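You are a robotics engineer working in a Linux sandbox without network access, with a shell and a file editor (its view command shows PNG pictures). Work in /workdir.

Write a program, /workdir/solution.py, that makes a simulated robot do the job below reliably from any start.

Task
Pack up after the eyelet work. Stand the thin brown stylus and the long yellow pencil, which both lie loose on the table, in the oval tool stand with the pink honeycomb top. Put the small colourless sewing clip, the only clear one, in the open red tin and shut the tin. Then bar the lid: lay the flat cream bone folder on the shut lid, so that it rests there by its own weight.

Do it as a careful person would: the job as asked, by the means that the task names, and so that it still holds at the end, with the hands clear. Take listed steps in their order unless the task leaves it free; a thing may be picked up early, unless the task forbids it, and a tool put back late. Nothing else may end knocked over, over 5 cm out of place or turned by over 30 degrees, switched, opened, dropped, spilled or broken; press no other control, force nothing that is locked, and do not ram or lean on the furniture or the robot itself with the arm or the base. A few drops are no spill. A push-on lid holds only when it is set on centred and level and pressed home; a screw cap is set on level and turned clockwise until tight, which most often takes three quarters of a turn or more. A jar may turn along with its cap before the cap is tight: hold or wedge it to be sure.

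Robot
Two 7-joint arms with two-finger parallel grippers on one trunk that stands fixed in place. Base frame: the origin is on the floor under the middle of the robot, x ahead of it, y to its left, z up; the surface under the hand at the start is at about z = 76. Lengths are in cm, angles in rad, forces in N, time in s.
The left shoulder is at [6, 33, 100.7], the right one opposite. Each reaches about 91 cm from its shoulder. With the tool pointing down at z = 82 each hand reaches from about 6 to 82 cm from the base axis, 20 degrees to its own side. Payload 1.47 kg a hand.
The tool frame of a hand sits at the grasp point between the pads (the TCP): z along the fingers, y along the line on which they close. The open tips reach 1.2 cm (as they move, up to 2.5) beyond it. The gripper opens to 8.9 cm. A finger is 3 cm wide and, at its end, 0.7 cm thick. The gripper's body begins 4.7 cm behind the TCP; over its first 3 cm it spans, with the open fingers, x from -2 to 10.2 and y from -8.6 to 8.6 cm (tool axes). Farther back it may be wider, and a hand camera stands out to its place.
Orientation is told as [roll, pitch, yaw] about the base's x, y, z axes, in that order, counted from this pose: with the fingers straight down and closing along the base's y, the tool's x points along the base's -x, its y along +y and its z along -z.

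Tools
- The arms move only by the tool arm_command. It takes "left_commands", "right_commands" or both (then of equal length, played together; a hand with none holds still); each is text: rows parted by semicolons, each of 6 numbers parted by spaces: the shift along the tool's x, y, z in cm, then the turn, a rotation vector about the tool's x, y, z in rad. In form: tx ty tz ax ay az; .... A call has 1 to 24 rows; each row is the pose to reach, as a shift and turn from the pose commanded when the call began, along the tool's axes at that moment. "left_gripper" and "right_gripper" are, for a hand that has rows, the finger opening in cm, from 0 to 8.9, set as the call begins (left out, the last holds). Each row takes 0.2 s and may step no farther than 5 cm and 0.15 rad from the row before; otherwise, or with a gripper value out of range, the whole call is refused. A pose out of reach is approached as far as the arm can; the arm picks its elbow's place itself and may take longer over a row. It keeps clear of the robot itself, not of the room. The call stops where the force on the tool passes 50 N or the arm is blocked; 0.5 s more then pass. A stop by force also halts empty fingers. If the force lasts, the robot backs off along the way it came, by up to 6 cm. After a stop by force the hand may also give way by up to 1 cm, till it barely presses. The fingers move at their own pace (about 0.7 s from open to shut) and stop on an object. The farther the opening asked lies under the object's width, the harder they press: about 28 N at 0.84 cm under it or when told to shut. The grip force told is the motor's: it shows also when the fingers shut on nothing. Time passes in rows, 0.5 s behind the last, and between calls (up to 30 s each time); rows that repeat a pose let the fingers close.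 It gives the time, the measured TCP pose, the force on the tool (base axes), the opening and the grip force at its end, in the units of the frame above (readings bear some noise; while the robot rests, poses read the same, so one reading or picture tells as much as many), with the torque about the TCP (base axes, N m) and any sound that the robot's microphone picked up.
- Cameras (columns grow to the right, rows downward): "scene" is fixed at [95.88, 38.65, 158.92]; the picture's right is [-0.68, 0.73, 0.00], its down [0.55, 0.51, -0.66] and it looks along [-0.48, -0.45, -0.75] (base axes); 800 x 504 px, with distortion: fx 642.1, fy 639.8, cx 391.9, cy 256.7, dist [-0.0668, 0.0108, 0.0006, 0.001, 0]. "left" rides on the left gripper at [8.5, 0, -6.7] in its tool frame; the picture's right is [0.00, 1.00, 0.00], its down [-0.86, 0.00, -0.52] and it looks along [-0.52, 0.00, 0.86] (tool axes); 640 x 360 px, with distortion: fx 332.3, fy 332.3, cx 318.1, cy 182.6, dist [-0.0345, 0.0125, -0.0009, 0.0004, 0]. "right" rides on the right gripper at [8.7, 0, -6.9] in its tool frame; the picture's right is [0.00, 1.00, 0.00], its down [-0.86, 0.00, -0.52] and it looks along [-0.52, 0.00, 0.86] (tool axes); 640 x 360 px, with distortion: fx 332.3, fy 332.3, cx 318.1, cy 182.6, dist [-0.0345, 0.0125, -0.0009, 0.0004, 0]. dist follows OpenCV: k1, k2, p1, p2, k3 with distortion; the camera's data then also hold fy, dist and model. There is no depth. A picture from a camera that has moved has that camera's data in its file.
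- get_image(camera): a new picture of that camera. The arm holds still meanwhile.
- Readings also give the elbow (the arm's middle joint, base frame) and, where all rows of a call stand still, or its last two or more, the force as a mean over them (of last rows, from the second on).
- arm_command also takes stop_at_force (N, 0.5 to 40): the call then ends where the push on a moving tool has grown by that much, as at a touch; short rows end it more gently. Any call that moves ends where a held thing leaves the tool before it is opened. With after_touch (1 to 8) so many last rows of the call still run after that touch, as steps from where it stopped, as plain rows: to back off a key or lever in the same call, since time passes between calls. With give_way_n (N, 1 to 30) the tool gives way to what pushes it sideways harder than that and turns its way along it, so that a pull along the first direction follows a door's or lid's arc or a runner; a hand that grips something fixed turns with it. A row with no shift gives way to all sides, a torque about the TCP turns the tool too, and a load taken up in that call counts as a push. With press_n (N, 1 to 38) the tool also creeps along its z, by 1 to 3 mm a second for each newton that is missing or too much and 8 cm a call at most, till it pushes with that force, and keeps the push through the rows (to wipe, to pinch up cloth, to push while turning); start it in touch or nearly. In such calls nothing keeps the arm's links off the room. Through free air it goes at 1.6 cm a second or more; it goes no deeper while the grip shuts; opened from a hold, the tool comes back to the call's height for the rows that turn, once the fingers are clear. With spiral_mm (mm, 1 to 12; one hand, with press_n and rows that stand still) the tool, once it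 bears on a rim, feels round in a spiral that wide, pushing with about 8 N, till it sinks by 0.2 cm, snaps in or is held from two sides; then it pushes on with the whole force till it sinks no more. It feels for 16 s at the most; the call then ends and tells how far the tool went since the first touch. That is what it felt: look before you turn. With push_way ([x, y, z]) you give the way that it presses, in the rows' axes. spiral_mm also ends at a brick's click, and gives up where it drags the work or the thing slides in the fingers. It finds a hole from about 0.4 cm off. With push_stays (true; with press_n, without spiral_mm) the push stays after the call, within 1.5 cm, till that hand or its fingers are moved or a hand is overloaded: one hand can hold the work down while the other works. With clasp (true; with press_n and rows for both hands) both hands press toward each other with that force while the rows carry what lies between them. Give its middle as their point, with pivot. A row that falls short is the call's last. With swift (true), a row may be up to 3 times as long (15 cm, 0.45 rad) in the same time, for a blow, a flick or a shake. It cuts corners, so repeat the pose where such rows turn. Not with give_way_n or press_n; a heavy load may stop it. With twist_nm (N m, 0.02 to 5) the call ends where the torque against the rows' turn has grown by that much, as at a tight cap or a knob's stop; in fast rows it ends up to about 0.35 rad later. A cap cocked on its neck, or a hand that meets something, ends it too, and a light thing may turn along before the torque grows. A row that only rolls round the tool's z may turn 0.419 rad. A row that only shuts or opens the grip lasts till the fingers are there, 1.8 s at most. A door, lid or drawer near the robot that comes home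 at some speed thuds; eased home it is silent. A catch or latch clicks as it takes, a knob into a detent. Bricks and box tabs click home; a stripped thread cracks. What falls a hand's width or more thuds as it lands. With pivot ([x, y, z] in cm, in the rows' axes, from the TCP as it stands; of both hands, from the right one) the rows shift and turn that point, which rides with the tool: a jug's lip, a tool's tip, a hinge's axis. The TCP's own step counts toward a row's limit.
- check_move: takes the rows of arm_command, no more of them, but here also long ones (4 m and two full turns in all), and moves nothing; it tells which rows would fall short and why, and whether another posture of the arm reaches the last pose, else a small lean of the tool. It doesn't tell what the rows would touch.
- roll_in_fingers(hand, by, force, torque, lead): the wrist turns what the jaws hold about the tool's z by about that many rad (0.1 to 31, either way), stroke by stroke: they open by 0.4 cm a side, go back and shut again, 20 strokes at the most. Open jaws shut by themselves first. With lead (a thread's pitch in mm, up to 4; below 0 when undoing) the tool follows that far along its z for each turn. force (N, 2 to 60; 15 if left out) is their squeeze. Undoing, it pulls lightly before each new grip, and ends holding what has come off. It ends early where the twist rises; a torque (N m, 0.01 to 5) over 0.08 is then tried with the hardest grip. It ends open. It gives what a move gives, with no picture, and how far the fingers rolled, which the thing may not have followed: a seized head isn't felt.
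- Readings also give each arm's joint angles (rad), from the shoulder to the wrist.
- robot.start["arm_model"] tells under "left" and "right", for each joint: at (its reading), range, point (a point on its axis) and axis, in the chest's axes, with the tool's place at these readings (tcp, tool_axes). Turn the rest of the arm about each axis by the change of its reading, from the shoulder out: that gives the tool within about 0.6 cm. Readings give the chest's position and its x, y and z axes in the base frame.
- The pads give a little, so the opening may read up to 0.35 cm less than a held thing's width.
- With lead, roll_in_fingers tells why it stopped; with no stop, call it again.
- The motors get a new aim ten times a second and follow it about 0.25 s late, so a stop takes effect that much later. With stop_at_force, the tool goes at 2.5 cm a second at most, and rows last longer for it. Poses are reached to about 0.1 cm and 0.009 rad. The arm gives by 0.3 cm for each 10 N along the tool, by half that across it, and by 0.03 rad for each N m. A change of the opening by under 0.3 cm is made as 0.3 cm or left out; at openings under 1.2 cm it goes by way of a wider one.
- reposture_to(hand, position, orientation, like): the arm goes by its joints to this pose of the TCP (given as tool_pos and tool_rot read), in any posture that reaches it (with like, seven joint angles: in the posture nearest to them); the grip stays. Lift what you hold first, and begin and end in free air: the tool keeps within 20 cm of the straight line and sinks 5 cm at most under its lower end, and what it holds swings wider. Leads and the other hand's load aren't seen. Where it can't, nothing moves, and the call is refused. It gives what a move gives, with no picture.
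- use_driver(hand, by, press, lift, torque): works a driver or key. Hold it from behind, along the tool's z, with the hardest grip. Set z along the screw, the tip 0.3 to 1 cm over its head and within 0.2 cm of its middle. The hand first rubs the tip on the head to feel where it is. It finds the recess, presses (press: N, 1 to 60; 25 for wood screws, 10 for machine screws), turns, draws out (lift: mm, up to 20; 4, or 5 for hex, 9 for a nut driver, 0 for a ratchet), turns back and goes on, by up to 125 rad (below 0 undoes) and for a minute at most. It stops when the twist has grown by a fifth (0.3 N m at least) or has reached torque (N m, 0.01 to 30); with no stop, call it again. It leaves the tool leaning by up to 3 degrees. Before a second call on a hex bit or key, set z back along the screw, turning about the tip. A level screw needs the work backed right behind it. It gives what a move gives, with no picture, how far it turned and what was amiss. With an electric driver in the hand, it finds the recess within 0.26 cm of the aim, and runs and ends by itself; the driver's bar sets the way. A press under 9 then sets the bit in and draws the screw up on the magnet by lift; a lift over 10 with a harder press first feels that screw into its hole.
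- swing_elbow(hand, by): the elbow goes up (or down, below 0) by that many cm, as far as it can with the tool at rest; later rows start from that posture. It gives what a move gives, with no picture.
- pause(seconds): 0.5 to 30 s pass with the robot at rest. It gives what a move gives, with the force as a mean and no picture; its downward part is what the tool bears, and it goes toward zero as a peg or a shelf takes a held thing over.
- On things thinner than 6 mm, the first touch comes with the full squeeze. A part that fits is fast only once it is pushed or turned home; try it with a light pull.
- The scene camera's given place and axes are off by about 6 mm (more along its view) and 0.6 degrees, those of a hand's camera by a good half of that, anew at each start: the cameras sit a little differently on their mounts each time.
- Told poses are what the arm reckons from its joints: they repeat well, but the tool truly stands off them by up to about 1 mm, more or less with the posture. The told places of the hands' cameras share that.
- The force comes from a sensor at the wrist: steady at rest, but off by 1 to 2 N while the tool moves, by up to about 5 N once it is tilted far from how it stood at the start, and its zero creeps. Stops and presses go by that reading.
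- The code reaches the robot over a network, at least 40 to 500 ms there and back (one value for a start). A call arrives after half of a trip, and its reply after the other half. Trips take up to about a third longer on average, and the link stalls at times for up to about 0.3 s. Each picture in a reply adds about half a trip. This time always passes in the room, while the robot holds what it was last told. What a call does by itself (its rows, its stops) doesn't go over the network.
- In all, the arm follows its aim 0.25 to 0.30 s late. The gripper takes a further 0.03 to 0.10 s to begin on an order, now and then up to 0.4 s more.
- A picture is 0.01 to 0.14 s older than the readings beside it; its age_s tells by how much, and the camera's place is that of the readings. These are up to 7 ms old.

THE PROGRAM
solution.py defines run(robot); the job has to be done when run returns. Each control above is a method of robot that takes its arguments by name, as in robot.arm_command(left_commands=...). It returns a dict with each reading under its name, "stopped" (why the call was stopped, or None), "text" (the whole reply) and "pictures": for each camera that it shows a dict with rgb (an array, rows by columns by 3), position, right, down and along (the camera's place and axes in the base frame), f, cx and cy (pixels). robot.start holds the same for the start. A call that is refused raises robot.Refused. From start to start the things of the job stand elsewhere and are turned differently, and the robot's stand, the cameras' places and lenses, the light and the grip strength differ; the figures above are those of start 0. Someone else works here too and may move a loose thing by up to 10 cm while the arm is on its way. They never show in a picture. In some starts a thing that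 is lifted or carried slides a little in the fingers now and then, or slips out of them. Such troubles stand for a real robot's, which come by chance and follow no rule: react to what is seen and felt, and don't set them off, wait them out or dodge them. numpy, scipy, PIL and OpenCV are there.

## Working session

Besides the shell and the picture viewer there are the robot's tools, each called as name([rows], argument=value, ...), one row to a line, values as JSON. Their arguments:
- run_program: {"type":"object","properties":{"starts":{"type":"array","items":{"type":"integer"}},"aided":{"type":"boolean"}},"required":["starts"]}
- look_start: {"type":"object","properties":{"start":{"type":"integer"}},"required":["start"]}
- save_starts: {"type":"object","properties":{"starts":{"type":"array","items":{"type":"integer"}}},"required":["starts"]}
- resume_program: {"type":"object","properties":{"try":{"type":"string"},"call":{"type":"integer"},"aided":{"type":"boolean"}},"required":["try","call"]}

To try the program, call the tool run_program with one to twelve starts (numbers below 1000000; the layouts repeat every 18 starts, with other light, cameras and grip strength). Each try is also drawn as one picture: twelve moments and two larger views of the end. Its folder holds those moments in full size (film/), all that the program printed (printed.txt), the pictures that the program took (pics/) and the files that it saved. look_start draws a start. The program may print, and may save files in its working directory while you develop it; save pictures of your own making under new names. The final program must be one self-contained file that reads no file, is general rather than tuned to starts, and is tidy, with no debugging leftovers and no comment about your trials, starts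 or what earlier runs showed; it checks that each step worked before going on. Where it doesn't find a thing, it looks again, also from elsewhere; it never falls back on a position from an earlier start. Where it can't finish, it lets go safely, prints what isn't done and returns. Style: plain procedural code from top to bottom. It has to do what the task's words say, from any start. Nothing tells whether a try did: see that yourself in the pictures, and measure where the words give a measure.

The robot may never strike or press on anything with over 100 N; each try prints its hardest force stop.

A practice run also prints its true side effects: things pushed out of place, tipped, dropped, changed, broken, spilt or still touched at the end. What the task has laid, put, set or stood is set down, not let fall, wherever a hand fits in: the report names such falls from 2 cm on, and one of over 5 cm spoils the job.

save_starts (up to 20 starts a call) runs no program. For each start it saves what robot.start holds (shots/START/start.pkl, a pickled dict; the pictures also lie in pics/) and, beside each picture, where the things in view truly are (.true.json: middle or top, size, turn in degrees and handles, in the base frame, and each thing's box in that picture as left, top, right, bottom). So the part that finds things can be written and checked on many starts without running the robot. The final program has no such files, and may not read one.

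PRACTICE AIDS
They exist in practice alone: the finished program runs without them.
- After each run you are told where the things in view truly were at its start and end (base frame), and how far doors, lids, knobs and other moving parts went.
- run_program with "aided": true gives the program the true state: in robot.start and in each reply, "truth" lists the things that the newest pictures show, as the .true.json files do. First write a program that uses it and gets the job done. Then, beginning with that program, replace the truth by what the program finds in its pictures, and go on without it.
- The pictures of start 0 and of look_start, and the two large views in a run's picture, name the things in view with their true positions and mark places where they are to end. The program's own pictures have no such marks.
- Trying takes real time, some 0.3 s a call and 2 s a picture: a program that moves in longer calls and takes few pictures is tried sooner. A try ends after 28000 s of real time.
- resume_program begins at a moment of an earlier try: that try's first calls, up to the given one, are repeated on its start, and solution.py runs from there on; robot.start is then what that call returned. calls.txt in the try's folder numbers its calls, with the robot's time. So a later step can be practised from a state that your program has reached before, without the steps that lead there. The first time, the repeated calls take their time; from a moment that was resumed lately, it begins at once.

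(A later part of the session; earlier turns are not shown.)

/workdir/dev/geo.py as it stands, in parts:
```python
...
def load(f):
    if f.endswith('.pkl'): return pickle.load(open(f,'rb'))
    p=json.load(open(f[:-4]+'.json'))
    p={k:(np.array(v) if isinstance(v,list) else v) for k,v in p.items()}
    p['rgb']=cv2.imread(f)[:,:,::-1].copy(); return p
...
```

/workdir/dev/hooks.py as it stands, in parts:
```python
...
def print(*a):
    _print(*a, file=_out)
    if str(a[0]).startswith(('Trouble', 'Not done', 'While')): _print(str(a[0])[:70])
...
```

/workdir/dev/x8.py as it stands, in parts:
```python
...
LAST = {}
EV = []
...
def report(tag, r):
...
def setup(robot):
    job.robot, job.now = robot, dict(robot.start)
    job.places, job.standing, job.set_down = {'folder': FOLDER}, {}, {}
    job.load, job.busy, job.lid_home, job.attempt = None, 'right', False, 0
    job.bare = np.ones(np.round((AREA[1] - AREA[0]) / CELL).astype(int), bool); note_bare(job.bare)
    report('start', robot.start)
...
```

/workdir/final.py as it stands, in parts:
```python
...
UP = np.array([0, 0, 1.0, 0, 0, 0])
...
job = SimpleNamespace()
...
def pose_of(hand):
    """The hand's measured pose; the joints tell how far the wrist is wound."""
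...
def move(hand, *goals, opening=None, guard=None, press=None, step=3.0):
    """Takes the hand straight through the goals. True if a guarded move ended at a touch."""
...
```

resume_program(try="031_start125", call=156, aided=true)

```text
start 125: the program ran to its end; ended at 369 s after 10 calls; force stops 0; side effects: bone folder is still touched; picture: runs/032_start125/film.png
truly, at the start (base frame, cm): pencil middle [32.5, -31.8, 76.4], turned -90.0 degrees; tool stand middle [50.0, -18.0, 77.7], turned -90.0 degrees; embossing stylus middle [31.0, -10.9, 76.3], turned -90.0 degrees; sewing clip middle [46.0, 12.0, 76.3], turned -90.0 degrees; eyelet tin middle [45.0, 0.0, 76.5], turned -90.0 degrees; tin lid middle [45.0, 5.4, 80.4], turned to 115.0 degrees (shut 0.0, open 115.0); bone folder middle [68.6, -26.1, 76.5], turned -174.0 degrees; clip jaw middle [46.0, 11.8, 76.6], turned to -0.0 degrees (shut 0.0, open 32.0); eyelet middle [45.0, 2.2, 76.3], turned -53.0 degrees; eyelet middle [45.9, 1.1, 76.3], turned -53.0 degrees; eyelet middle [43.8, 0.0, 76.3], turned -53.0 degrees; eyelet middle [45.7, -1.1, 76.3], turned -53.0 degrees; eyelet middle [45.3, -2.2, 76.3], turned -53.0 degrees; plain gift tag middle [58.3, 26.5, 76.0], turned 121.0 degrees; tag end middle [60.6, 27.9, 76.0], turned to 0.0 degrees (shut 0.0, open 80.0); clip jaw middle [66.9, -4.8, 76.8], turned to 2.0 degrees (shut 0.0, open 32.0)
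truly, at the end (base frame, cm): tool stand middle [50.0, -18.0, 77.7], turned -90.0 degrees; embossing stylus middle [49.2, -15.4, 82.9], turned 178.0 degrees; sewing clip middle [43.4, -1.7, 76.7], turned -61.0 degrees; eyelet tin middle [45.0, -0.1, 76.5], turned -90.0 degrees; tin lid middle [45.0, -0.1, 77.2], turned to 1.2 degrees (shut 0.0, open 115.0); bone folder middle [68.6, -26.2, 76.5], turned -174.0 degrees; pear card middle [67.4, -31.8, 77.6], turned 22.0 degrees; offcut card middle [67.9, -37.1, 76.0], turned 19.0 degrees; punch pliers middle [76.3, -34.7, 77.5], turned 22.0 degrees; offcut card middle [77.7, -22.3, 76.4], turned 154.0 degrees; offcut card middle [77.9, -22.6, 76.4], turned 153.0 degrees; luggage tag middle [77.5, -32.7, 76.3], turned 178.0 degrees; offcut card middle [79.6, -25.6, 76.5], turned -172.0 degrees; luggage tag middle [78.6, -33.4, 76.4], turned 159.0 degrees; luggage tag middle [76.9, -37.1, 76.3], turned -179.0 degrees; luggage tag middle [79.8, -33.1, 76.3], turned 176.0 degrees
truly, parts that move: tin lid turns from 0 (shut) to 115 (open) degrees: 115 at the start, 0.1 to 115 on the way, 1.2 at the end; clip jaw turns from 0 (shut) to 32 (open) degrees: -0 at the start, -0 to -0 on the way, -0 at the end; tag end turns from 0 (shut) to 80 (open) degrees: 0 at the start, 0 to 0 on the way, 0 at the end; clip jaw turns from 0 (shut) to 32 (open) degrees: 2 at the start, 2 to 2 on the way, 2 at the end; clip jaw turns from 0 (shut) to 32 (open) degrees: -0 at the start, -0 to 2 on the way, -0 at the end; tag end turns from 0 (shut) to 80 (open) degrees: 0 at the start, 0 to 0 on the way, 0 at the end; tag end turns from 0 (shut) to 80 (open) degrees: 0 at the start, 0 to 0 on the way, 0 at the end; booklet cover turns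 from 0 (shut) to 178 (open) degrees: -0 at the start, -0 to -0 on the way, -0 at the end
z 79.70 real 3.4 [ 65.02 -26.36  79.72] [0.0, -0.2, -0.2] [68.6, -26.1, 76.5, -174.0, 0.0] 
z 79.55 real 1.9 [ 65.   -26.45  79.49] [0.0, -0.2, -0.3] [68.6, -26.1, 76.5, -174.0, 0.0] 
z 79.47 real 1.7 [ 65.   -26.43  79.52] [0.2, 0.0, -0.4] [68.6, -26.1, 76.5, -174.0, 0.0] 
z 79.42 real 1.9 [ 65.01 -26.35  79.42] [-0.1, 0.1, -0.3] [68.6, -26.1, 76.5, -174.0, 0.0] 
z 79.37 real 8.6 [ 65.01 -26.45  79.34] [0.1, 0.0, 0.7] [68.6, -26.2, 76.5, -174.0, 0.0] 
z 79.32 real 6.3 [ 65.01 -26.45  79.34] [-0.3, -0.1, 2.0] [68.6, -26.2, 76.5, -174.0, 0.0] 
z 79.27 real 6.4 [ 65.   -26.45  79.34] [0.6, -0.2, 3.1] [68.6, -26.2, 76.5, -174.0, 0.0] 
z 79.22 real 6.7 [ 65.   -26.45  79.33] [-1.0, -1.2, 4.9] [68.6, -26.2, 76.5, -174.0, 0.0] 
z 79.17 real 5.9 [ 65.01 -26.45  79.33] [-1.5, -1.2, 6.7] [68.6, -26.2, 76.5, -174.0, 0.0] 
z 79.10 real 8.8 [ 65.02 -26.45  79.33] [-4.4, -1.1, 11.9] [68.6, -26.2, 76.5, -174.0, 0.0]
```

```bash
cd /workdir; grep -n "lay_folder" runs/031_start125/log.txt | cut -c1-260 | head -20; grep -n "lay_folder" runs/031_start121/log.txt | cut -c1-260 | head -20; sed -n 150,162p runs/031_start125/calls.txt | cut -c1-200
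```

```text
242:   335.2 lay_folder/free_folder/find/look/travel/move r 3 [43.62 -1.19 98.48  0.7   0.29  0.25] w 8.89 F [-0.1, 0.3, -0.7]   
243:   338.1 lay_folder/free_folder/find/look/travel/move r 10 [ 62.26 -26.89  98.46   0.11   0.52   0.06] w 8.89 F [0.3, 0.5, -1.1]   
244:   341.1 lay_folder/free_folder/find/look/travel/move r 2 [ 62.11 -26.83  92.79   0.11   0.52   0.05] w 8.89 F [0.0, -0.2, -1.1]   
245:  PIC p24_lay_folder-free_folder-find-look offset [ 0.26 -0.02 -0.71] real 538
248:   343.3 lay_folder/free_folder/find/look/travel/move r 1 [ 62.12 -26.81  93.46   0.11   0.52   0.05] w 8.89 F [0.2, -0.2, -1.4]   
249:   344.7 lay_folder/free_folder/find/look/travel/move r 2 [ 64.5  -26.47  93.61   0.11   0.55   0.06] w 8.89 F [0.0, 0.0, -1.6]   
250:   345.9 lay_folder/free_folder/find/look/travel/move r 1 [ 64.47 -26.62  92.67   0.11   0.55   0.06] w 8.89 F [-0.1, -0.3, -1.2]   
251:  PIC p25_lay_folder-free_folder-find-look offset [ 0.26 -0.02 -0.71] real 544
255:   348.8 lay_folder/free_folder/draw_out_folder/travel/move r 4 [ 65.06 -26.42  90.9    0.1    0.15   0.01] w 0.0 F [0.0, 0.1, -0.4]   
256:   353.2 lay_folder/free_folder/draw_out_folder/travel/move r 3 [ 64.95 -26.42  82.39   0.1    0.15   0.01] w 0.0 F [-0.1, -0.1, -0.3]   
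257:   354.8 lay_folder/free_folder/draw_out_folder/lower/move r 1 [ 65.01 -26.39  80.45   0.1    0.15   0.02] w 0.0 F [0.1, -0.2, -0.6]   
258:   358.4 lay_folder/free_folder/draw_out_folder/lower/move r 16 [ 65.02 -26.44  79.37   0.1    0.15   0.02] w 0.0 F [-0.6, -0.1, 0.8] stopped in row ['heard: thud, thud'] 
261:   362.1 lay_folder/free_folder/draw_out_folder/move r 14 [ 61.19 -26.79  79.37   0.1    0.15   0.02] w 0.0 F [1.2, 0.0, 2.4]  ['heard: thud'] 
262:   364.3 lay_folder/free_folder/find/look/travel/move r 6 [ 61.06 -26.83  94.93   0.1    0.15   0.02] w 0.0 F [-0.3, 0.0, -0.4]   
263:   366.0 lay_folder/free_folder/find/look/travel/move r 4 [ 61.26 -26.76  95.25   0.11   0.5    0.05] w 8.84 F [-0.1, 0.0, -1.2]   
264:   367.8 lay_folder/free_folder/find/look/travel/move r 1 [ 61.29 -26.84  92.86   0.11   0.5    0.06] w 8.84 F [0.0, -0.1, -1.4]   
265:  PIC p26_lay_folder-free_folder-find-look offset [ 0.26 -0.02 -0.71] real 608
269:   370.4 lay_folder/pinch/travel/move r 1 [ 61.28 -26.86  95.15   0.11   0.5    0.06] w 8.84 F [0.0, -0.2, -1.5]   
270:   372.5 lay_folder/pinch/travel/move r 6 [ 62.1  -26.65  95.22   0.1   -0.    -0.  ] w 3.12 F [0.1, 0.0, 0.0]   
271:   378.3 lay_folder/pinch/travel/move r 5 [ 62.04 -26.71  82.73   0.1    0.    -0.  ] w 3.12 F [-0.1, 0.1, -0.1]   
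235:   316.6 lay_folder/free_folder/find/look/travel/park/travel/move l 14 [34.77 37.96 99.91 -0.    0.01 -0.  ] w 8.89 F [-0.3, 0.4, -0.4]   
236:   320.3 lay_folder/free_folder/find/look/travel/move r 14 [ 76.43 -26.73  98.03   0.08   0.77   0.07] w 8.89 F [-0.5, 0.2, 0.4]   
237:   323.8 lay_folder/free_folder/find/look/travel/move r 3 [ 76.24 -26.67  91.44   0.09   0.77   0.08] w 8.89 F [-0.4, -0.1, 0.0]   
238:  PIC p24_lay_folder-free_folder-find-look offset [-0.06  0.4  -0.25] real 517
242:   326.1 lay_folder/free_folder/draw_out_folder/travel/move r 2 [ 76.25 -26.63  95.35   0.09   0.77   0.07] w 8.89 F [-1.1, 0.0, -0.7]   
243:   328.1 lay_folder/free_folder/draw_out_folder/travel/move r 6 [ 79.96 -26.36  95.35   0.11   0.3    0.03] w 0.0 F [-0.3, 0.1, -0.2]   
244:   334.1 lay_folder/free_folder/draw_out_folder/travel/move r 5 [ 79.94 -26.53  82.54   0.1    0.3    0.03] w 0.0 F [-0.3, 0.5, -0.2]   
245:   335.7 lay_folder/free_folder/draw_out_folder/lower/move r 1 [ 80.03 -26.5   80.61   0.11   0.3    0.03] w 0.0 F [-0.2, -0.1, -0.2]   
246:   339.4 lay_folder/free_folder/draw_out_folder/lower/move r 16 [ 80.01 -26.4   79.53   0.11   0.3    0.03] w 0.0 F [-0.5, 0.3, 0.3] stopped in row ['heard: thud, thud, thud'] 
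249:   343.1 lay_folder/free_folder/draw_out_folder/move r 14 [ 76.21 -26.83  79.54   0.11   0.3    0.03] w 0.0 F [0.6, 0.5, 3.6]  ['heard: thud'] 
250:   345.3 lay_folder/free_folder/find/look/travel/move r 7 [ 76.11 -26.83  97.56   0.11   0.3    0.03] w 0.0 F [-0.5, 0.4, -0.4]   
251:   346.9 lay_folder/free_folder/find/look/travel/move r 4 [ 73.04 -27.04  98.12   0.09   0.71   0.06] w 8.89 F [-0.1, -0.2, -0.6]   
252:   350.4 lay_folder/free_folder/find/look/travel/move r 3 [ 73.11 -27.12  91.79   0.08   0.71   0.07] w 8.89 F [-0.3, -0.1, -0.1]   
253:  PIC p25_lay_folder-free_folder-find-look offset [-0.06  0.4  -0.25] real 643
257:   353.7 lay_folder/pinch/travel/move r 3 [ 73.07 -27.08  98.03   0.08   0.71   0.07] w 8.89 F [-0.5, -0.1, 0.0]   
258:   355.8 lay_folder/pinch/travel/move r 6 [ 76.55 -26.81  98.05   0.11   0.15   0.02] w 3.12 F [-0.2, 0.0, -0.2]   
259:   362.6 lay_folder/pinch/travel/move r 6 [ 76.54 -26.84  82.86   0.11   0.15   0.02] w 3.12 F [-0.1, 0.1, 0.0]   
260:   364.7 lay_folder/pinch/lower/move r 1 [ 76.57 -26.85  79.95   0.11   0.15   0.02] w 3.12 F [-0.1, 0.0, -0.3]   
261:   366.8 lay_folder/pinch/lower/move r 7 [ 76.53 -26.83  78.88   0.11   0.15   0.02] w 3.15 F [0.1, 0.1, 0.7] stopped in row  
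263:   368.2 lay_folder/pinch/set_opening r 1 [ 76.54 -26.84  78.92   0.11   0.15   0.02] w 1.82 F [0.1, -0.4, 0.6]   
150 343.3 s arm_command
151 344.7 s arm_command
152 345.9 s arm_command
153 346.2 s get_image
154 348.8 s arm_command
155 353.2 s arm_command
156 354.8 s arm_command
157 358.4 s arm_command
158 362.1 s arm_command
159 364.3 s arm_command
160 366.0 s arm_command
161 367.8 s arm_command
162 368.0 s get_image
```

```bash
cd /workdir; ls runs/031_start125 runs/031_start125/film; sed -n 258,262p runs/031_start125/log.txt | cut -c1-400; sed -n 246,250p runs/031_start121/log.txt | cut -c1-400; cat > dev/t30.py <<'E'
import pickle,sys,glob,numpy as np
for run,a,b in (('031_start125','p25','p26'),('031_start121','p24','p25')):
    A=pickle.load(open(glob.glob(f'runs/{run}/{a}_*')[0],'rb'));B=pickle.load(open(glob.glob(f'runs/{run}/{b}_*')[0],'rb'))
    for tag,D in (('before',A),('after',B)):
        print(run,tag)
        for t in D['truth']:
            print('  ',t['name'],t.get('centre'),t.get('size'),t.get('yaw'),t.get('tilt'))
E
python dev/t30.py
```

```text
runs/031_start125:
calls.txt
film
film.png
log.txt
p01_survey-look.pkl
p02_survey-look.pkl
p03_survey-look.pkl
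p04_stand_rod-find-look.pkl
p05_stand_rod-find-look.pkl
p06_stand_rod-find-look.pkl
p07_stand_rod-raise_rod-gauge_rod.pkl
p08_stand_rod-insert_rod.pkl
p09_rod_stands.pkl
p10_rod_stands.pkl
p11_stand_rod-find-look.pkl
p12_stand_rod-find-look.pkl
p13_stand_rod-find-look.pkl
p14_stand_rod-raise_rod-gauge_rod.pkl
p15_stand_rod-insert_rod.pkl
p16_rod_stands.pkl
p17_rod_stands.pkl
p18_put_clip-find-look.pkl
p19_put_clip-find-look.pkl
p20_put_clip-follow.pkl
p21_clip_in_tin-find-look.pkl
p22_shut_tin-find-look.pkl
p23_tin_is_shut-look.pkl
p24_lay_folder-free_folder-find-look.pkl
p25_lay_folder-free_folder-find-look.pkl
p26_lay_folder-free_folder-find-look.pkl
p27_lay_folder-follow.pkl
p28_folder_on_lid-look.pkl
pics
printed.txt
solution.py

runs/031_start125/film:
00_0s.png
01_19s.png
02_57s.png
03_77s.png
04_98s.png
05_132s.png
06_156s.png
07_195s.png
08_234s.png
09_280s.png
10_353s.png
11_410s.png
   358.4 lay_folder/free_folder/draw_out_folder/lower/move r 16 [ 65.02 -26.44  79.37   0.1    0.15   0.02] w 0.0 F [-0.6, -0.1, 0.8] stopped in row ['heard: thud, thud'] 
     lower -0.05
  MOVED bone folder [68.6, -26.1, 76.5] -174.0 -> [64.8, -26.5, 76.5] -174.0 0
   362.1 lay_folder/free_folder/draw_out_folder/move r 14 [ 61.19 -26.79  79.37   0.1    0.15   0.02] w 0.0 F [1.2, 0.0, 2.4]  ['heard: thud'] 
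   364.3 lay_folder/free_folder/find/look/travel/move r 6 [ 61.06 -26.83  94.93   0.1    0.15   0.02] w 0.0 F [-0.3, 0.0, -0.4]   
   339.4 lay_folder/free_folder/draw_out_folder/lower/move r 16 [ 80.01 -26.4   79.53   0.11   0.3    0.03] w 0.0 F [-0.5, 0.3, 0.3] stopped in row ['heard: thud, thud, thud'] 
     lower -0.02
  MOVED bone folder [83.6, -26.1, 76.5] -174.0 -> [79.9, -26.6, 76.5] -174.0 0
   343.1 lay_folder/free_folder/draw_out_folder/move r 14 [ 76.21 -26.83  79.54   0.11   0.3    0.03] w 0.0 F [0.6, 0.5, 3.6]  ['heard: thud'] 
   345.3 lay_folder/free_folder/find/look/travel/move r 7 [ 76.11 -26.83  97.56   0.11   0.3    0.03] w 0.0 F [-0.5, 0.4, -0.4]   
031_start125 before
   pencil [49.9, -20.9, 83.9] [0.7, 0.7, 15.0] 139.0 3
   tool stand [50.0, -18.0, 77.7] [10.3, 5.4, 3.4] -90.0 0
   embossing stylus [49.2, -15.4, 82.9] [0.6, 0.6, 13.0] 178.0 6
   sewing clip [43.4, -1.7, 76.7] [2.7, 1.0, 0.6] -61.0 13
   eyelet tin [45.0, -0.1, 76.5] [7.4, 6.5, 1.0] -90.0 0
   tin lid [45.0, -0.1, 77.2] None None None
   bone folder [68.6, -26.1, 76.5] [14.5, 1.8, 0.6] -174.0 0
   pear card [67.5, -31.8, 77.6] [9.0, 7.2, 0.0] 23.0 22
   offcut card [67.9, -37.1, 76.0] [3.5, 2.3, 0.0] 19.0 0
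   punch pliers [76.3, -34.7, 77.5] [19.2, 6.8, 2.2] 22.0 2
   offcut card [77.7, -22.2, 76.4] [7.2, 4.0, 0.0] 154.0 0
   offcut card [77.9, -22.5, 76.4] [6.8, 4.2, 0.0] 153.0 0
   luggage tag [77.5, -32.7, 76.3] [13.7, 6.8, 0.0] 178.0 2
   offcut card [79.6, -25.6, 76.5] [4.1, 3.0, 0.0] -172.0 1
   glue bottle [70.1, -8.6, 78.2] [3.8, 3.8, 14.8] 146.0 89
   luggage tag [78.6, -33.4, 76.4] [13.9, 6.8, 0.0] 159.0 2
031_start125 after
   pencil [49.9, -20.9, 83.9] [0.7, 0.7, 15.0] 139.0 3
   tool stand [50.0, -18.0, 77.7] [10.3, 5.4, 3.4] -90.0 0
   embossing stylus [49.2, -15.4, 82.9] [0.6, 0.6, 13.0] 178.0 6
   sewing clip [43.4, -1.7, 76.7] [2.7, 1.0, 0.6] -61.0 13
   eyelet tin [45.0, -0.1, 76.5] [7.4, 6.5, 1.0] -90.0 0
   tin lid [45.0, -0.1, 77.2] None None None
   bone folder [64.8, -26.5, 76.5] [14.5, 1.8, 0.6] -174.0 0
   pear card [67.4, -31.7, 77.5] [9.0, 7.2, 0.0] 21.0 22
   offcut card [67.9, -37.1, 76.0] [3.5, 2.3, 0.0] 19.0 0
   punch pliers [76.3, -34.7, 77.5] [19.2, 6.8, 2.2] 22.0 2
   glue bottle [70.1, -8.6, 78.2] [3.8, 3.8, 14.8] 146.0 89
   luggage tag [77.5, -32.8, 76.3] [13.7, 6.8, 0.0] 178.0 2
   luggage tag [78.6, -33.4, 76.4] [13.9, 6.8, 0.0] 159.0 2
   ruler [71.6, -42.1, 76.2] [32.5, 2.8, 0.1] -33.0 1
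   pliers handle [76.6, -39.1, 77.5] None None None
   luggage tag [76.9, -37.2, 76.3] [13.7, 6.9, 0.0] -179.0 3
031_start121 before
   pencil [65.2, -20.2, 83.7] [0.7, 0.7, 15.0] 157.0 13
   tool stand [65.0, -18.0, 77.7] [10.3, 5.4, 3.4] -90.0 0
   embossing stylus [65.2, -15.2, 82.9] [0.6, 0.6, 13.0] 147.0 7
   eyelet tin [60.0, -0.1, 76.5] [7.4, 6.5, 1.0] -90.0 0
   tin lid [60.0, -0.1, 77.2] None None None
   bone folder [83.6, -26.1, 76.5] [14.5, 1.8, 0.6] -174.0 0
   pear card [82.5, -31.8, 77.6] [9.0, 7.2, 0.0] 23.0 22
   offcut card [82.9, -37.1, 76.0] [3.5, 2.3, 0.0] 19.0 0
   punch pliers [91.3, -34.7, 77.5] [19.2, 6.8, 2.2] 22.0 2
   glue bottle [85.1, -8.6, 78.2] [3.8, 3.8, 14.8] 146.0 89
   offcut card [92.7, -22.2, 76.4] [7.2, 4.0, 0.0] 154.0 0
   offcut card [92.9, -22.5, 76.4] [6.8, 4.2, 0.0] 153.0 0
   luggage tag [92.5, -32.7, 76.3] [13.7, 6.8, 0.0] 178.0 2
   offcut card [94.6, -25.6, 76.5] [4.1, 3.0, 0.0] -172.0 1
   luggage tag [93.6, -33.4, 76.4] [13.9, 6.8, 0.0] 159.0 2
   ruler [86.6, -42.1, 76.2] [32.5, 2.8, 0.1] -33.0 1
031_start121 after
   pencil [65.2, -20.2, 83.7] [0.7, 0.7, 15.0] 157.0 13
   tool stand [65.0, -18.0, 77.7] [10.3, 5.4, 3.4] -90.0 0
   embossing stylus [65.2, -15.2, 82.9] [0.6, 0.6, 13.0] 147.0 7
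   eyelet tin [60.0, -0.1, 76.5] [7.4, 6.5, 1.0] -90.0 0
   tin lid [60.0, -0.1, 77.2] None None None
   bone folder [79.7, -26.6, 76.5] [14.5, 1.8, 0.6] -174.0 0
   pear card [81.7, -31.5, 76.4] [9.0, 7.2, 0.0] 14.0 3
   offcut card [82.9, -37.1, 76.0] [3.5, 2.3, 0.0] 19.0 0
   punch pliers [91.2, -35.5, 77.8] [19.2, 6.8, 2.2] 21.0 3
   glue bottle [85.1, -8.6, 78.2] [3.8, 3.8, 14.8] 146.0 89
   luggage tag [92.5, -32.9, 76.5] [13.7, 6.8, 0.0] 178.0 5
   offcut card [92.3, -21.3, 76.3] [4.1, 3.0, 0.0] 97.0 179
   ruler [86.5, -42.4, 76.2] [32.5, 2.8, 0.1] -32.0 3
   luggage tag [93.7, -34.2, 76.8] [13.9, 6.8, 0.0] 160.0 3
   pliers handle [91.4, -39.9, 77.6] None None None
   luggage tag [92.0, -37.9, 76.5] [13.7, 6.9, 0.0] 179.0 5
```

View /workdir/runs/031_start125/film.png

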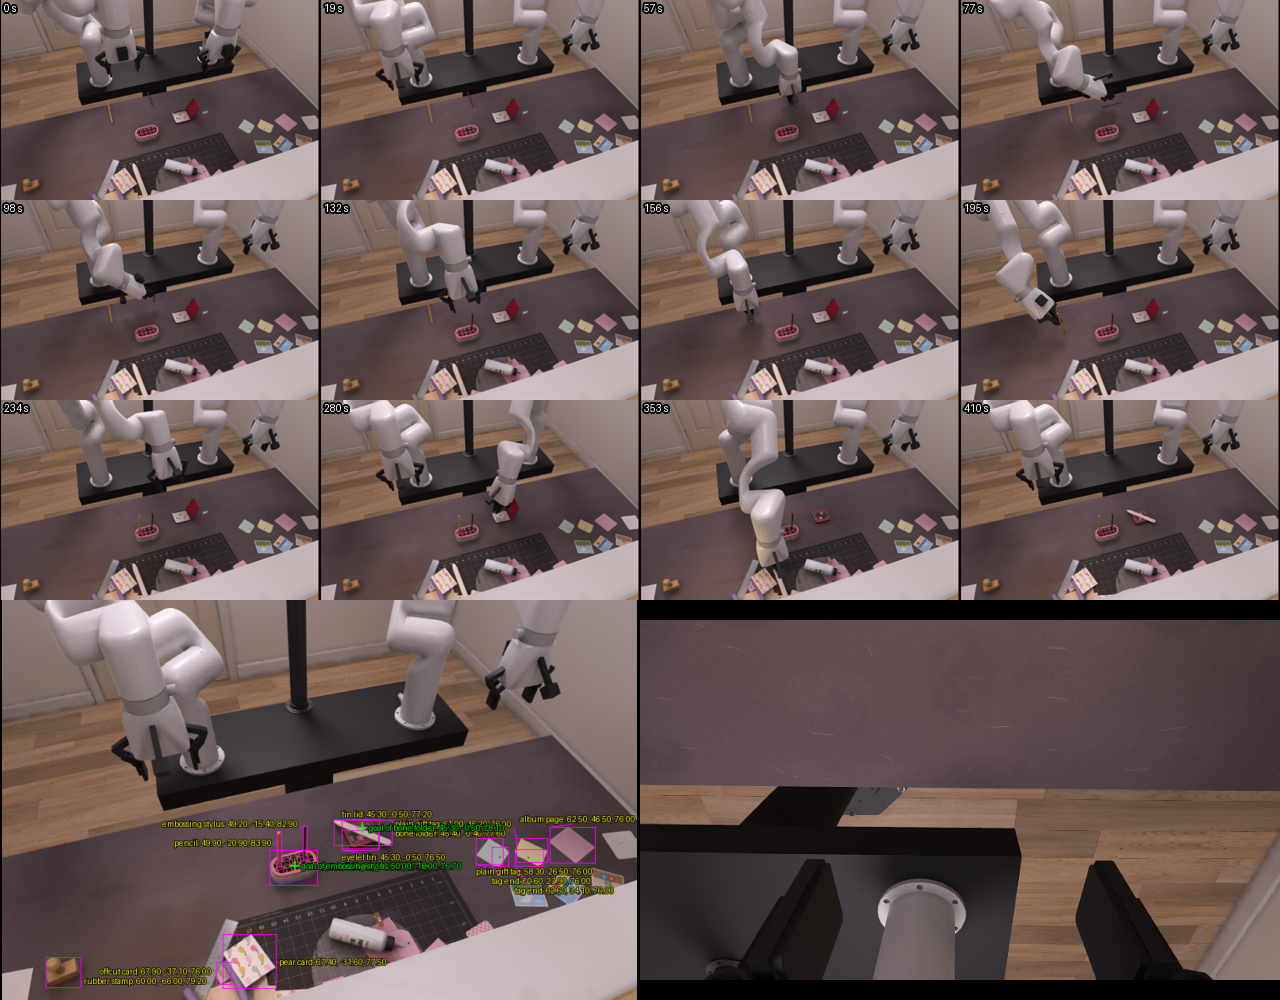

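```bash
cd /workdir; ls runs/031_start125/pics | tail -14; ls runs/031_start121/pics | tail -14
```

```text
166_right.json
166_right.png
177_right.json
177_right.png
182_right.json
182_right.png
186_right.json
186_right.png
196_right.json
196_right.png
207_right.json
207_right.png
216_right.json
216_right.png
203_right.json
203_right.png
207_right.json
207_right.png
221_right.json
221_right.png
226_right.json
226_right.png
230_right.json
230_right.png
241_right.json
241_right.png
248_right.json
248_right.png
```

```bash
cd /workdir; cat > dev/t31.py <<'E'
import pickle,sys,glob,numpy as np,cv2
rows=[]
for run,a,b in (('031_start125','p25','p26'),('031_start121','p24','p25')):
    ims=[]
    for p in (a,b):
        D=pickle.load(open(glob.glob(f'runs/{run}/{p}_*')[0],'rb'))
        im=cv2.imdecode(D['raw']['rgb'],1)[...,::-1]
        ims.append(np.clip(im*1.4,0,255).astype(np.uint8))
    rows.append(np.hstack(ims))
cv2.imwrite('dev/a.png',cv2.resize(np.vstack(rows),None,fx=1.2,fy=1.2))
E
python dev/t31.py
```

```text
(no output)
```

View /workdir/dev/a.png

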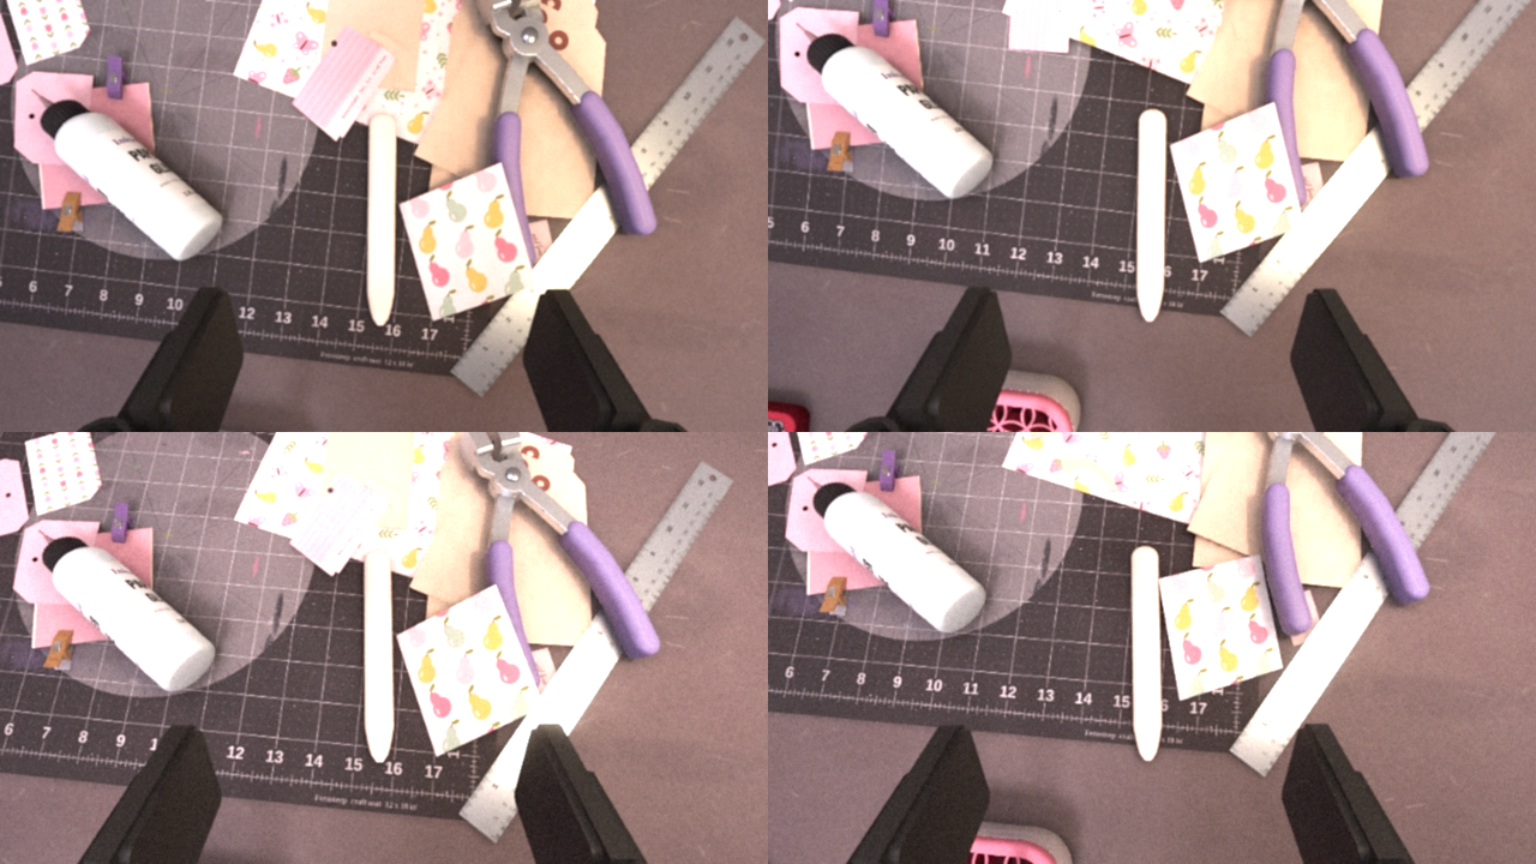

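```bash
cd /workdir; for f in runs/*/log.txt; do n=$(grep -c "lay_folder" $f); if [ $n -gt 0 ]; then echo "== $f $(grep 'lay_folder' $f | grep -c 'lower/move.*stopped')"; grep -n "lay_folder" $f | grep "thud" | cut -c1-190; fi; done 2>/dev/null | head -120
```

```text
== runs/015_start10/log.txt 2
== runs/015_start11/log.txt 2
== runs/015_start13/log.txt 3
== runs/015_start15/log.txt 3
== runs/015_start16/log.txt 2
== runs/015_start17/log.txt 1
== runs/015_start18/log.txt 3
== runs/015_start23/log.txt 3
== runs/015_start4/log.txt 3
== runs/015_start7/log.txt 2
== runs/015_start8/log.txt 2
== runs/022_start100/log.txt 5
== runs/022_start101/log.txt 4
== runs/022_start102/log.txt 2
== runs/022_start103/log.txt 2
== runs/022_start104/log.txt 2
== runs/022_start105/log.txt 2
253:   326.3 lay_folder/pinch/set_opening r 1 [ 75.25 -26.42  78.82   0.11   0.15   0.02] w 2.09 F [0.4, 0.0, 1.9]  ['heard: thud, thud'] 
== runs/022_start106/log.txt 3
== runs/022_start107/log.txt 2
== runs/022_start108/log.txt 2
== runs/022_start109/log.txt 4
248:   336.4 lay_folder/pinch/set_opening r 1 [ 65.19 -11.27  79.01   0.11   0.15   0.02] w 2.08 F [0.7, 1.0, 1.9]  ['heard: thud, thud'] 
== runs/022_start111/log.txt 2
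== runs/022_start113/log.txt 2
== runs/030_start105/log.txt 3
== runs/031_start120/log.txt 4
== runs/031_start121/log.txt 5
246:   339.4 lay_folder/free_folder/draw_out_folder/lower/move r 16 [ 80.01 -26.4   79.53   0.11   0.3    0.03] w 0.0 F [-0.5, 0.3, 0.3] stopped in row ['heard: thud, thud, thud'] 
249:   343.1 lay_folder/free_folder/draw_out_folder/move r 14 [ 76.21 -26.83  79.54   0.11   0.3    0.03] w 0.0 F [0.6, 0.5, 3.6]  ['heard: thud'] 
== runs/031_start123/log.txt 3
== runs/031_start124/log.txt 5
== runs/031_start125/log.txt 3
258:   358.4 lay_folder/free_folder/draw_out_folder/lower/move r 16 [ 65.02 -26.44  79.37   0.1    0.15   0.02] w 0.0 F [-0.6, -0.1, 0.8] stopped in row ['heard: thud, thud'] 
261:   362.1 lay_folder/free_folder/draw_out_folder/move r 14 [ 61.19 -26.79  79.37   0.1    0.15   0.02] w 0.0 F [1.2, 0.0, 2.4]  ['heard: thud'] 
== runs/031_start126/log.txt 3
== runs/031_start127/log.txt 3
== runs/031_start128/log.txt 6
369:   535.3 lay_folder/follow/travel/move r 16 [48.59 13.47 88.13  0.78  0.    0.  ] w 0.0 F [0.3, -0.1, -0.5] stopped in row ['heard: thud'] 
== runs/031_start131/log.txt 6
== runs/031_start136/log.txt 3
== runs/031_start137/log.txt 3
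```

```bash
cd /workdir; cat > dev/x8b.py <<'E'
FOLDER = np.array([68.6, -26.1, 3.24])
def fol():
    return [v for kk, v in LAST.items() if kk[0][:4] == 'bone'][0].tolist()
def timed(tag):
    t0, s0 = time.time(), job.now['t']
    r = job.robot.pause(seconds=1.0); job.now.update(r); report(tag, r)
    print(tag, '%.1f' % ((time.time() - t0) / (job.now['t'] - s0)), job.now['right_wrist_force'][2], ' '.join(EV)[:200], end=' | '); EV.clear()
def run(robot):
    setup(robot)
    here = pose_of('right')
    timed('air'); timed('air')
    side = here + [0, 3.0, 0, 0, 0, 0]
    move('right', side); move('right', side - UP * 2.2, guard=1.5, step=0.2); print('z', pose_of('right')[2])
    timed('mat'); timed('mat'); timed('mat')
    move('right', side)
    for k in range(4): timed('up')
    print()
    move('right', here); move('right', here - UP * 1.6, guard=1.5, step=0.1); print('z', pose_of('right')[2])
    timed('fol'); timed('fol'); timed('fol')
    move('right', here)
    for k in range(8): timed('up')
E
cat final.py dev/x8.py dev/x8b.py > solution.py
```

```text
(no output)
```

resume_program(try="031_start125", call=156, aided=true)

```text
start 125: the program ran to its end; ended at 403 s after 26 calls; force stops 0; side effects: chad tipped; picture: runs/033_start125/film.png
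truly, at the start (base frame, cm): pencil middle [32.5, -31.8, 76.4], turned -90.0 degrees; tool stand middle [50.0, -18.0, 77.7], turned -90.0 degrees; embossing stylus middle [31.0, -10.9, 76.3], turned -90.0 degrees; sewing clip middle [46.0, 12.0, 76.3], turned -90.0 degrees; eyelet tin middle [45.0, 0.0, 76.5], turned -90.0 degrees; tin lid middle [45.0, 5.4, 80.4], turned to 115.0 degrees (shut 0.0, open 115.0); bone folder middle [68.6, -26.1, 76.5], turned -174.0 degrees; clip jaw middle [46.0, 11.8, 76.6], turned to -0.0 degrees (shut 0.0, open 32.0); eyelet middle [45.0, 2.2, 76.3], turned -53.0 degrees; eyelet middle [45.9, 1.1, 76.3], turned -53.0 degrees; eyelet middle [43.8, 0.0, 76.3], turned -53.0 degrees; eyelet middle [45.7, -1.1, 76.3], turned -53.0 degrees; eyelet middle [45.3, -2.2, 76.3], turned -53.0 degrees; plain gift tag middle [58.3, 26.5, 76.0], turned 121.0 degrees; tag end middle [60.6, 27.9, 76.0], turned to 0.0 degrees (shut 0.0, open 80.0); clip jaw middle [66.9, -4.8, 76.8], turned to 2.0 degrees (shut 0.0, open 32.0)
truly, at the end (base frame, cm): tool stand middle [50.0, -18.0, 77.7], turned -90.0 degrees; embossing stylus middle [49.2, -15.4, 82.9], turned 178.0 degrees; eyelet tin middle [45.0, -0.1, 76.5], turned -90.0 degrees; tin lid middle [45.0, -0.1, 77.2], turned to 1.2 degrees (shut 0.0, open 115.0); bone folder middle [68.6, -26.1, 76.5], turned -174.0 degrees; pear card middle [67.4, -31.6, 77.5], turned 22.0 degrees; offcut card middle [67.9, -37.1, 76.0], turned 19.0 degrees; punch pliers middle [76.3, -34.7, 77.5], turned 22.0 degrees; offcut card middle [77.9, -22.6, 76.4], turned 153.0 degrees; offcut card middle [77.7, -22.3, 76.4], turned 154.0 degrees; luggage tag middle [77.5, -32.8, 76.3], turned 178.0 degrees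; luggage tag middle [78.6, -33.4, 76.4], turned 159.0 degrees; luggage tag middle [76.9, -37.2, 76.3], turned -179.0 degrees; glue bottle middle [70.1, -8.6, 78.2], turned 146.0 degrees; patterned card middle [81.8, -27.2, 76.2], turned -104.0 degrees; pliers handle middle [76.6, -39.1, 77.4], turned to -0.0 degrees (shut 0.0, open 8.0)
truly, parts that move: tin lid turns from 0 (shut) to 115 (open) degrees: 115 at the start, 1.2 to 115 on the way, 1.2 at the end; clip jaw turns from 0 (shut) to 32 (open) degrees: -0 at the start, -0 to -0 on the way, -0 at the end; tag end turns from 0 (shut) to 80 (open) degrees: 0 at the start, 0 to 0 on the way, 0 at the end; clip jaw turns from 0 (shut) to 32 (open) degrees: 2 at the start, 2 to 2 on the way, 2 at the end; pliers handle turns from 0 (shut) to 8 (open) degrees: -0 at the start, -0 to -0 on the way, -0 at the end
air 1.3 -0.4  | air 1.2 -0.5  | z 78.8
mat 1.7 -0.3  | mat 1.8 -0.2  | mat 1.8 -0.1  | up 1.1 -0.3  | up 1.8 -0.3  | up 1.2 -0.2  | up 1.2 -0.4  | 
z 79.35
fol 6.4 -0.3  | fol 6.4 -0.3  | fol 6.0 -0.2 <fol: pear c[-0.1, 0.2, -0.1, -1.0, -1.0]> | up 1.0 -0.4  | up 0.9 -0.4  | up 1.8 -0.4  | up 1.2 -0.7  | up 0.9 -0.3  | up 1.1 -0.4  | up 0.9 -0.3  | up 1.1 -0.2  |
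```

```bash
cd /workdir; cat > dev/x8b.py <<'E'
FOLDER = np.array([68.6, -26.1, 3.24])
def fol():
    return [v for kk, v in LAST.items() if kk[0][:4] == 'bone'][0].tolist()
def run(robot):
    setup(robot)
    here = pose_of('right')
    rng = np.random.default_rng(1)
    for k in range(30):
        p = here + np.r_[rng.uniform(-0.2, 0.2, 2), -0.6, 0, 0, 0]
        move('right', p); move('right', p - UP * 1.0, guard=1.5, step=0.1)
        move('right', p)
        s = ' '.join(EV); EV.clear()
        print(k, s[:260], end=' | ')
        if 'THUD' in s: break
E
cat final.py dev/x8.py dev/x8b.py > solution.py
```

```text
(no output)
```

resume_program(try="031_start125", call=156, aided=true)

```text
start 125: the program ran to its end; ended at 492 s after 90 calls; force stops 0; side effects: card pear was pushed out of place; picture: runs/034_start125/film.png
truly, at the start (base frame, cm): pencil middle [32.5, -31.8, 76.4], turned -90.0 degrees; tool stand middle [50.0, -18.0, 77.7], turned -90.0 degrees; embossing stylus middle [31.0, -10.9, 76.3], turned -90.0 degrees; sewing clip middle [46.0, 12.0, 76.3], turned -90.0 degrees; eyelet tin middle [45.0, 0.0, 76.5], turned -90.0 degrees; tin lid middle [45.0, 5.4, 80.4], turned to 115.0 degrees (shut 0.0, open 115.0); bone folder middle [68.6, -26.1, 76.5], turned -174.0 degrees; clip jaw middle [46.0, 11.8, 76.6], turned to -0.0 degrees (shut 0.0, open 32.0); eyelet middle [45.0, 2.2, 76.3], turned -53.0 degrees; eyelet middle [45.9, 1.1, 76.3], turned -53.0 degrees; eyelet middle [43.8, 0.0, 76.3], turned -53.0 degrees; eyelet middle [45.7, -1.1, 76.3], turned -53.0 degrees; eyelet middle [45.3, -2.2, 76.3], turned -53.0 degrees; plain gift tag middle [58.3, 26.5, 76.0], turned 121.0 degrees; tag end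 middle [60.6, 27.9, 76.0], turned to 0.0 degrees (shut 0.0, open 80.0); clip jaw middle [66.9, -4.8, 76.8], turned to 2.0 degrees (shut 0.0, open 32.0)
truly, at the end (base frame, cm): tool stand middle [50.0, -18.0, 77.7], turned -90.0 degrees; embossing stylus middle [49.2, -15.4, 82.9], turned 178.0 degrees; eyelet tin middle [45.0, -0.1, 76.5], turned -90.0 degrees; tin lid middle [45.0, -0.1, 77.2], turned to 1.2 degrees (shut 0.0, open 115.0); bone folder middle [68.6, -26.0, 76.5], turned -173.0 degrees; pear card middle [66.6, -31.0, 76.4], turned 14.0 degrees; offcut card middle [67.9, -37.1, 76.0], turned 19.0 degrees; punch pliers middle [76.5, -34.9, 77.6], turned 21.0 degrees; offcut card middle [77.6, -22.4, 76.5], turned 154.0 degrees; offcut card middle [77.8, -22.7, 76.5], turned 154.0 degrees; luggage tag middle [77.6, -32.8, 76.3], turned 179.0 degrees; luggage tag middle [78.7, -33.5, 76.5], turned 159.0 degrees; luggage tag middle [77.0, -37.3, 76.4], turned -179.0 degrees; glue bottle middle [70.1, -8.6, 78.2], turned 146.0 degrees; patterned card middle [81.8, -27.2, 76.3], turned -104.0 degrees; ruler middle [71.6, -42.1, 76.1], turned -33.0 degrees
truly, parts that move: tin lid turns from 0 (shut) to 115 (open) degrees: 115 at the start, 1.2 to 115 on the way, 1.2 at the end; clip jaw turns from 0 (shut) to 32 (open) degrees: -0 at the start, -0 to -0 on the way, -0 at the end; tag end turns from 0 (shut) to 80 (open) degrees: 0 at the start, 0 to 0 on the way, 0 at the end; clip jaw turns from 0 (shut) to 32 (open) degrees: 2 at the start, 2 to 2 on the way, 2 at the end; pliers handle turns from 0 (shut) to 8 (open) degrees: -0 at the start, -0 to -0 on the way, -0 at the end
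0  | 1  | 2  | 3 <10/None: offcut[0.0, -0.1, 0.3, 0.0, 1.0] offcut[0.0, -0.1, 0.3, 0.0, 1.0]> | 4 <11/None: punch [0.0, -0.1, 0.2, 0.0, 1.0] luggag[0.0, 0.0, 0.2, 0.0, 1.0]> <1/None: pear c[-0.2, 0.1, 0.0, -2.0, 1.0]> | 5  | 6 <11/None: offcut[0.0, 0.0, -0.2, 0.0, 0.0]> <1/None: offcut[0.0, 0.0, -0.2, 0.0, 0.0]> | 7  | 8 <10/None: pear c[-0.1, 0.2, 0.0, -1.0, 0.0]> | 9  | 10  | 11 <11/None: pear c[-0.2, 0.4, -0.6, -1.0, -10.0]> | 12 <1/None: pear c[0.0, 0.1, -0.2, -1.0, -4.0]> | 13 <1/None: pear c[-0.1, 0.0, -0.2, -1.0, -3.0]> | 14  | 15  | 16  | 17  | 18  | 19  | 20  | 21 <10/None: pear c[-0.2, 0.0, 0.1, -1.0, 1.0]> <1/None: pear c[0.0, 0.0, -0.2, 0.0, -3.0]> | 22 <11/None: pear c[0.0, 0.0, 0.2, -1.0, 3.0]> <1/None: pear c[0.0, 0.0, -0.2, 0.0, -3.0]> | 23  | 24 <10/None: punch [0.2, -0.1, 0.0, -1.0, 1.0]> | 25  | 26  | 27 <11/None: luggag[0.1, -0.2, 0.1, 0.0, 0.0]> | 28  | 29  |
```

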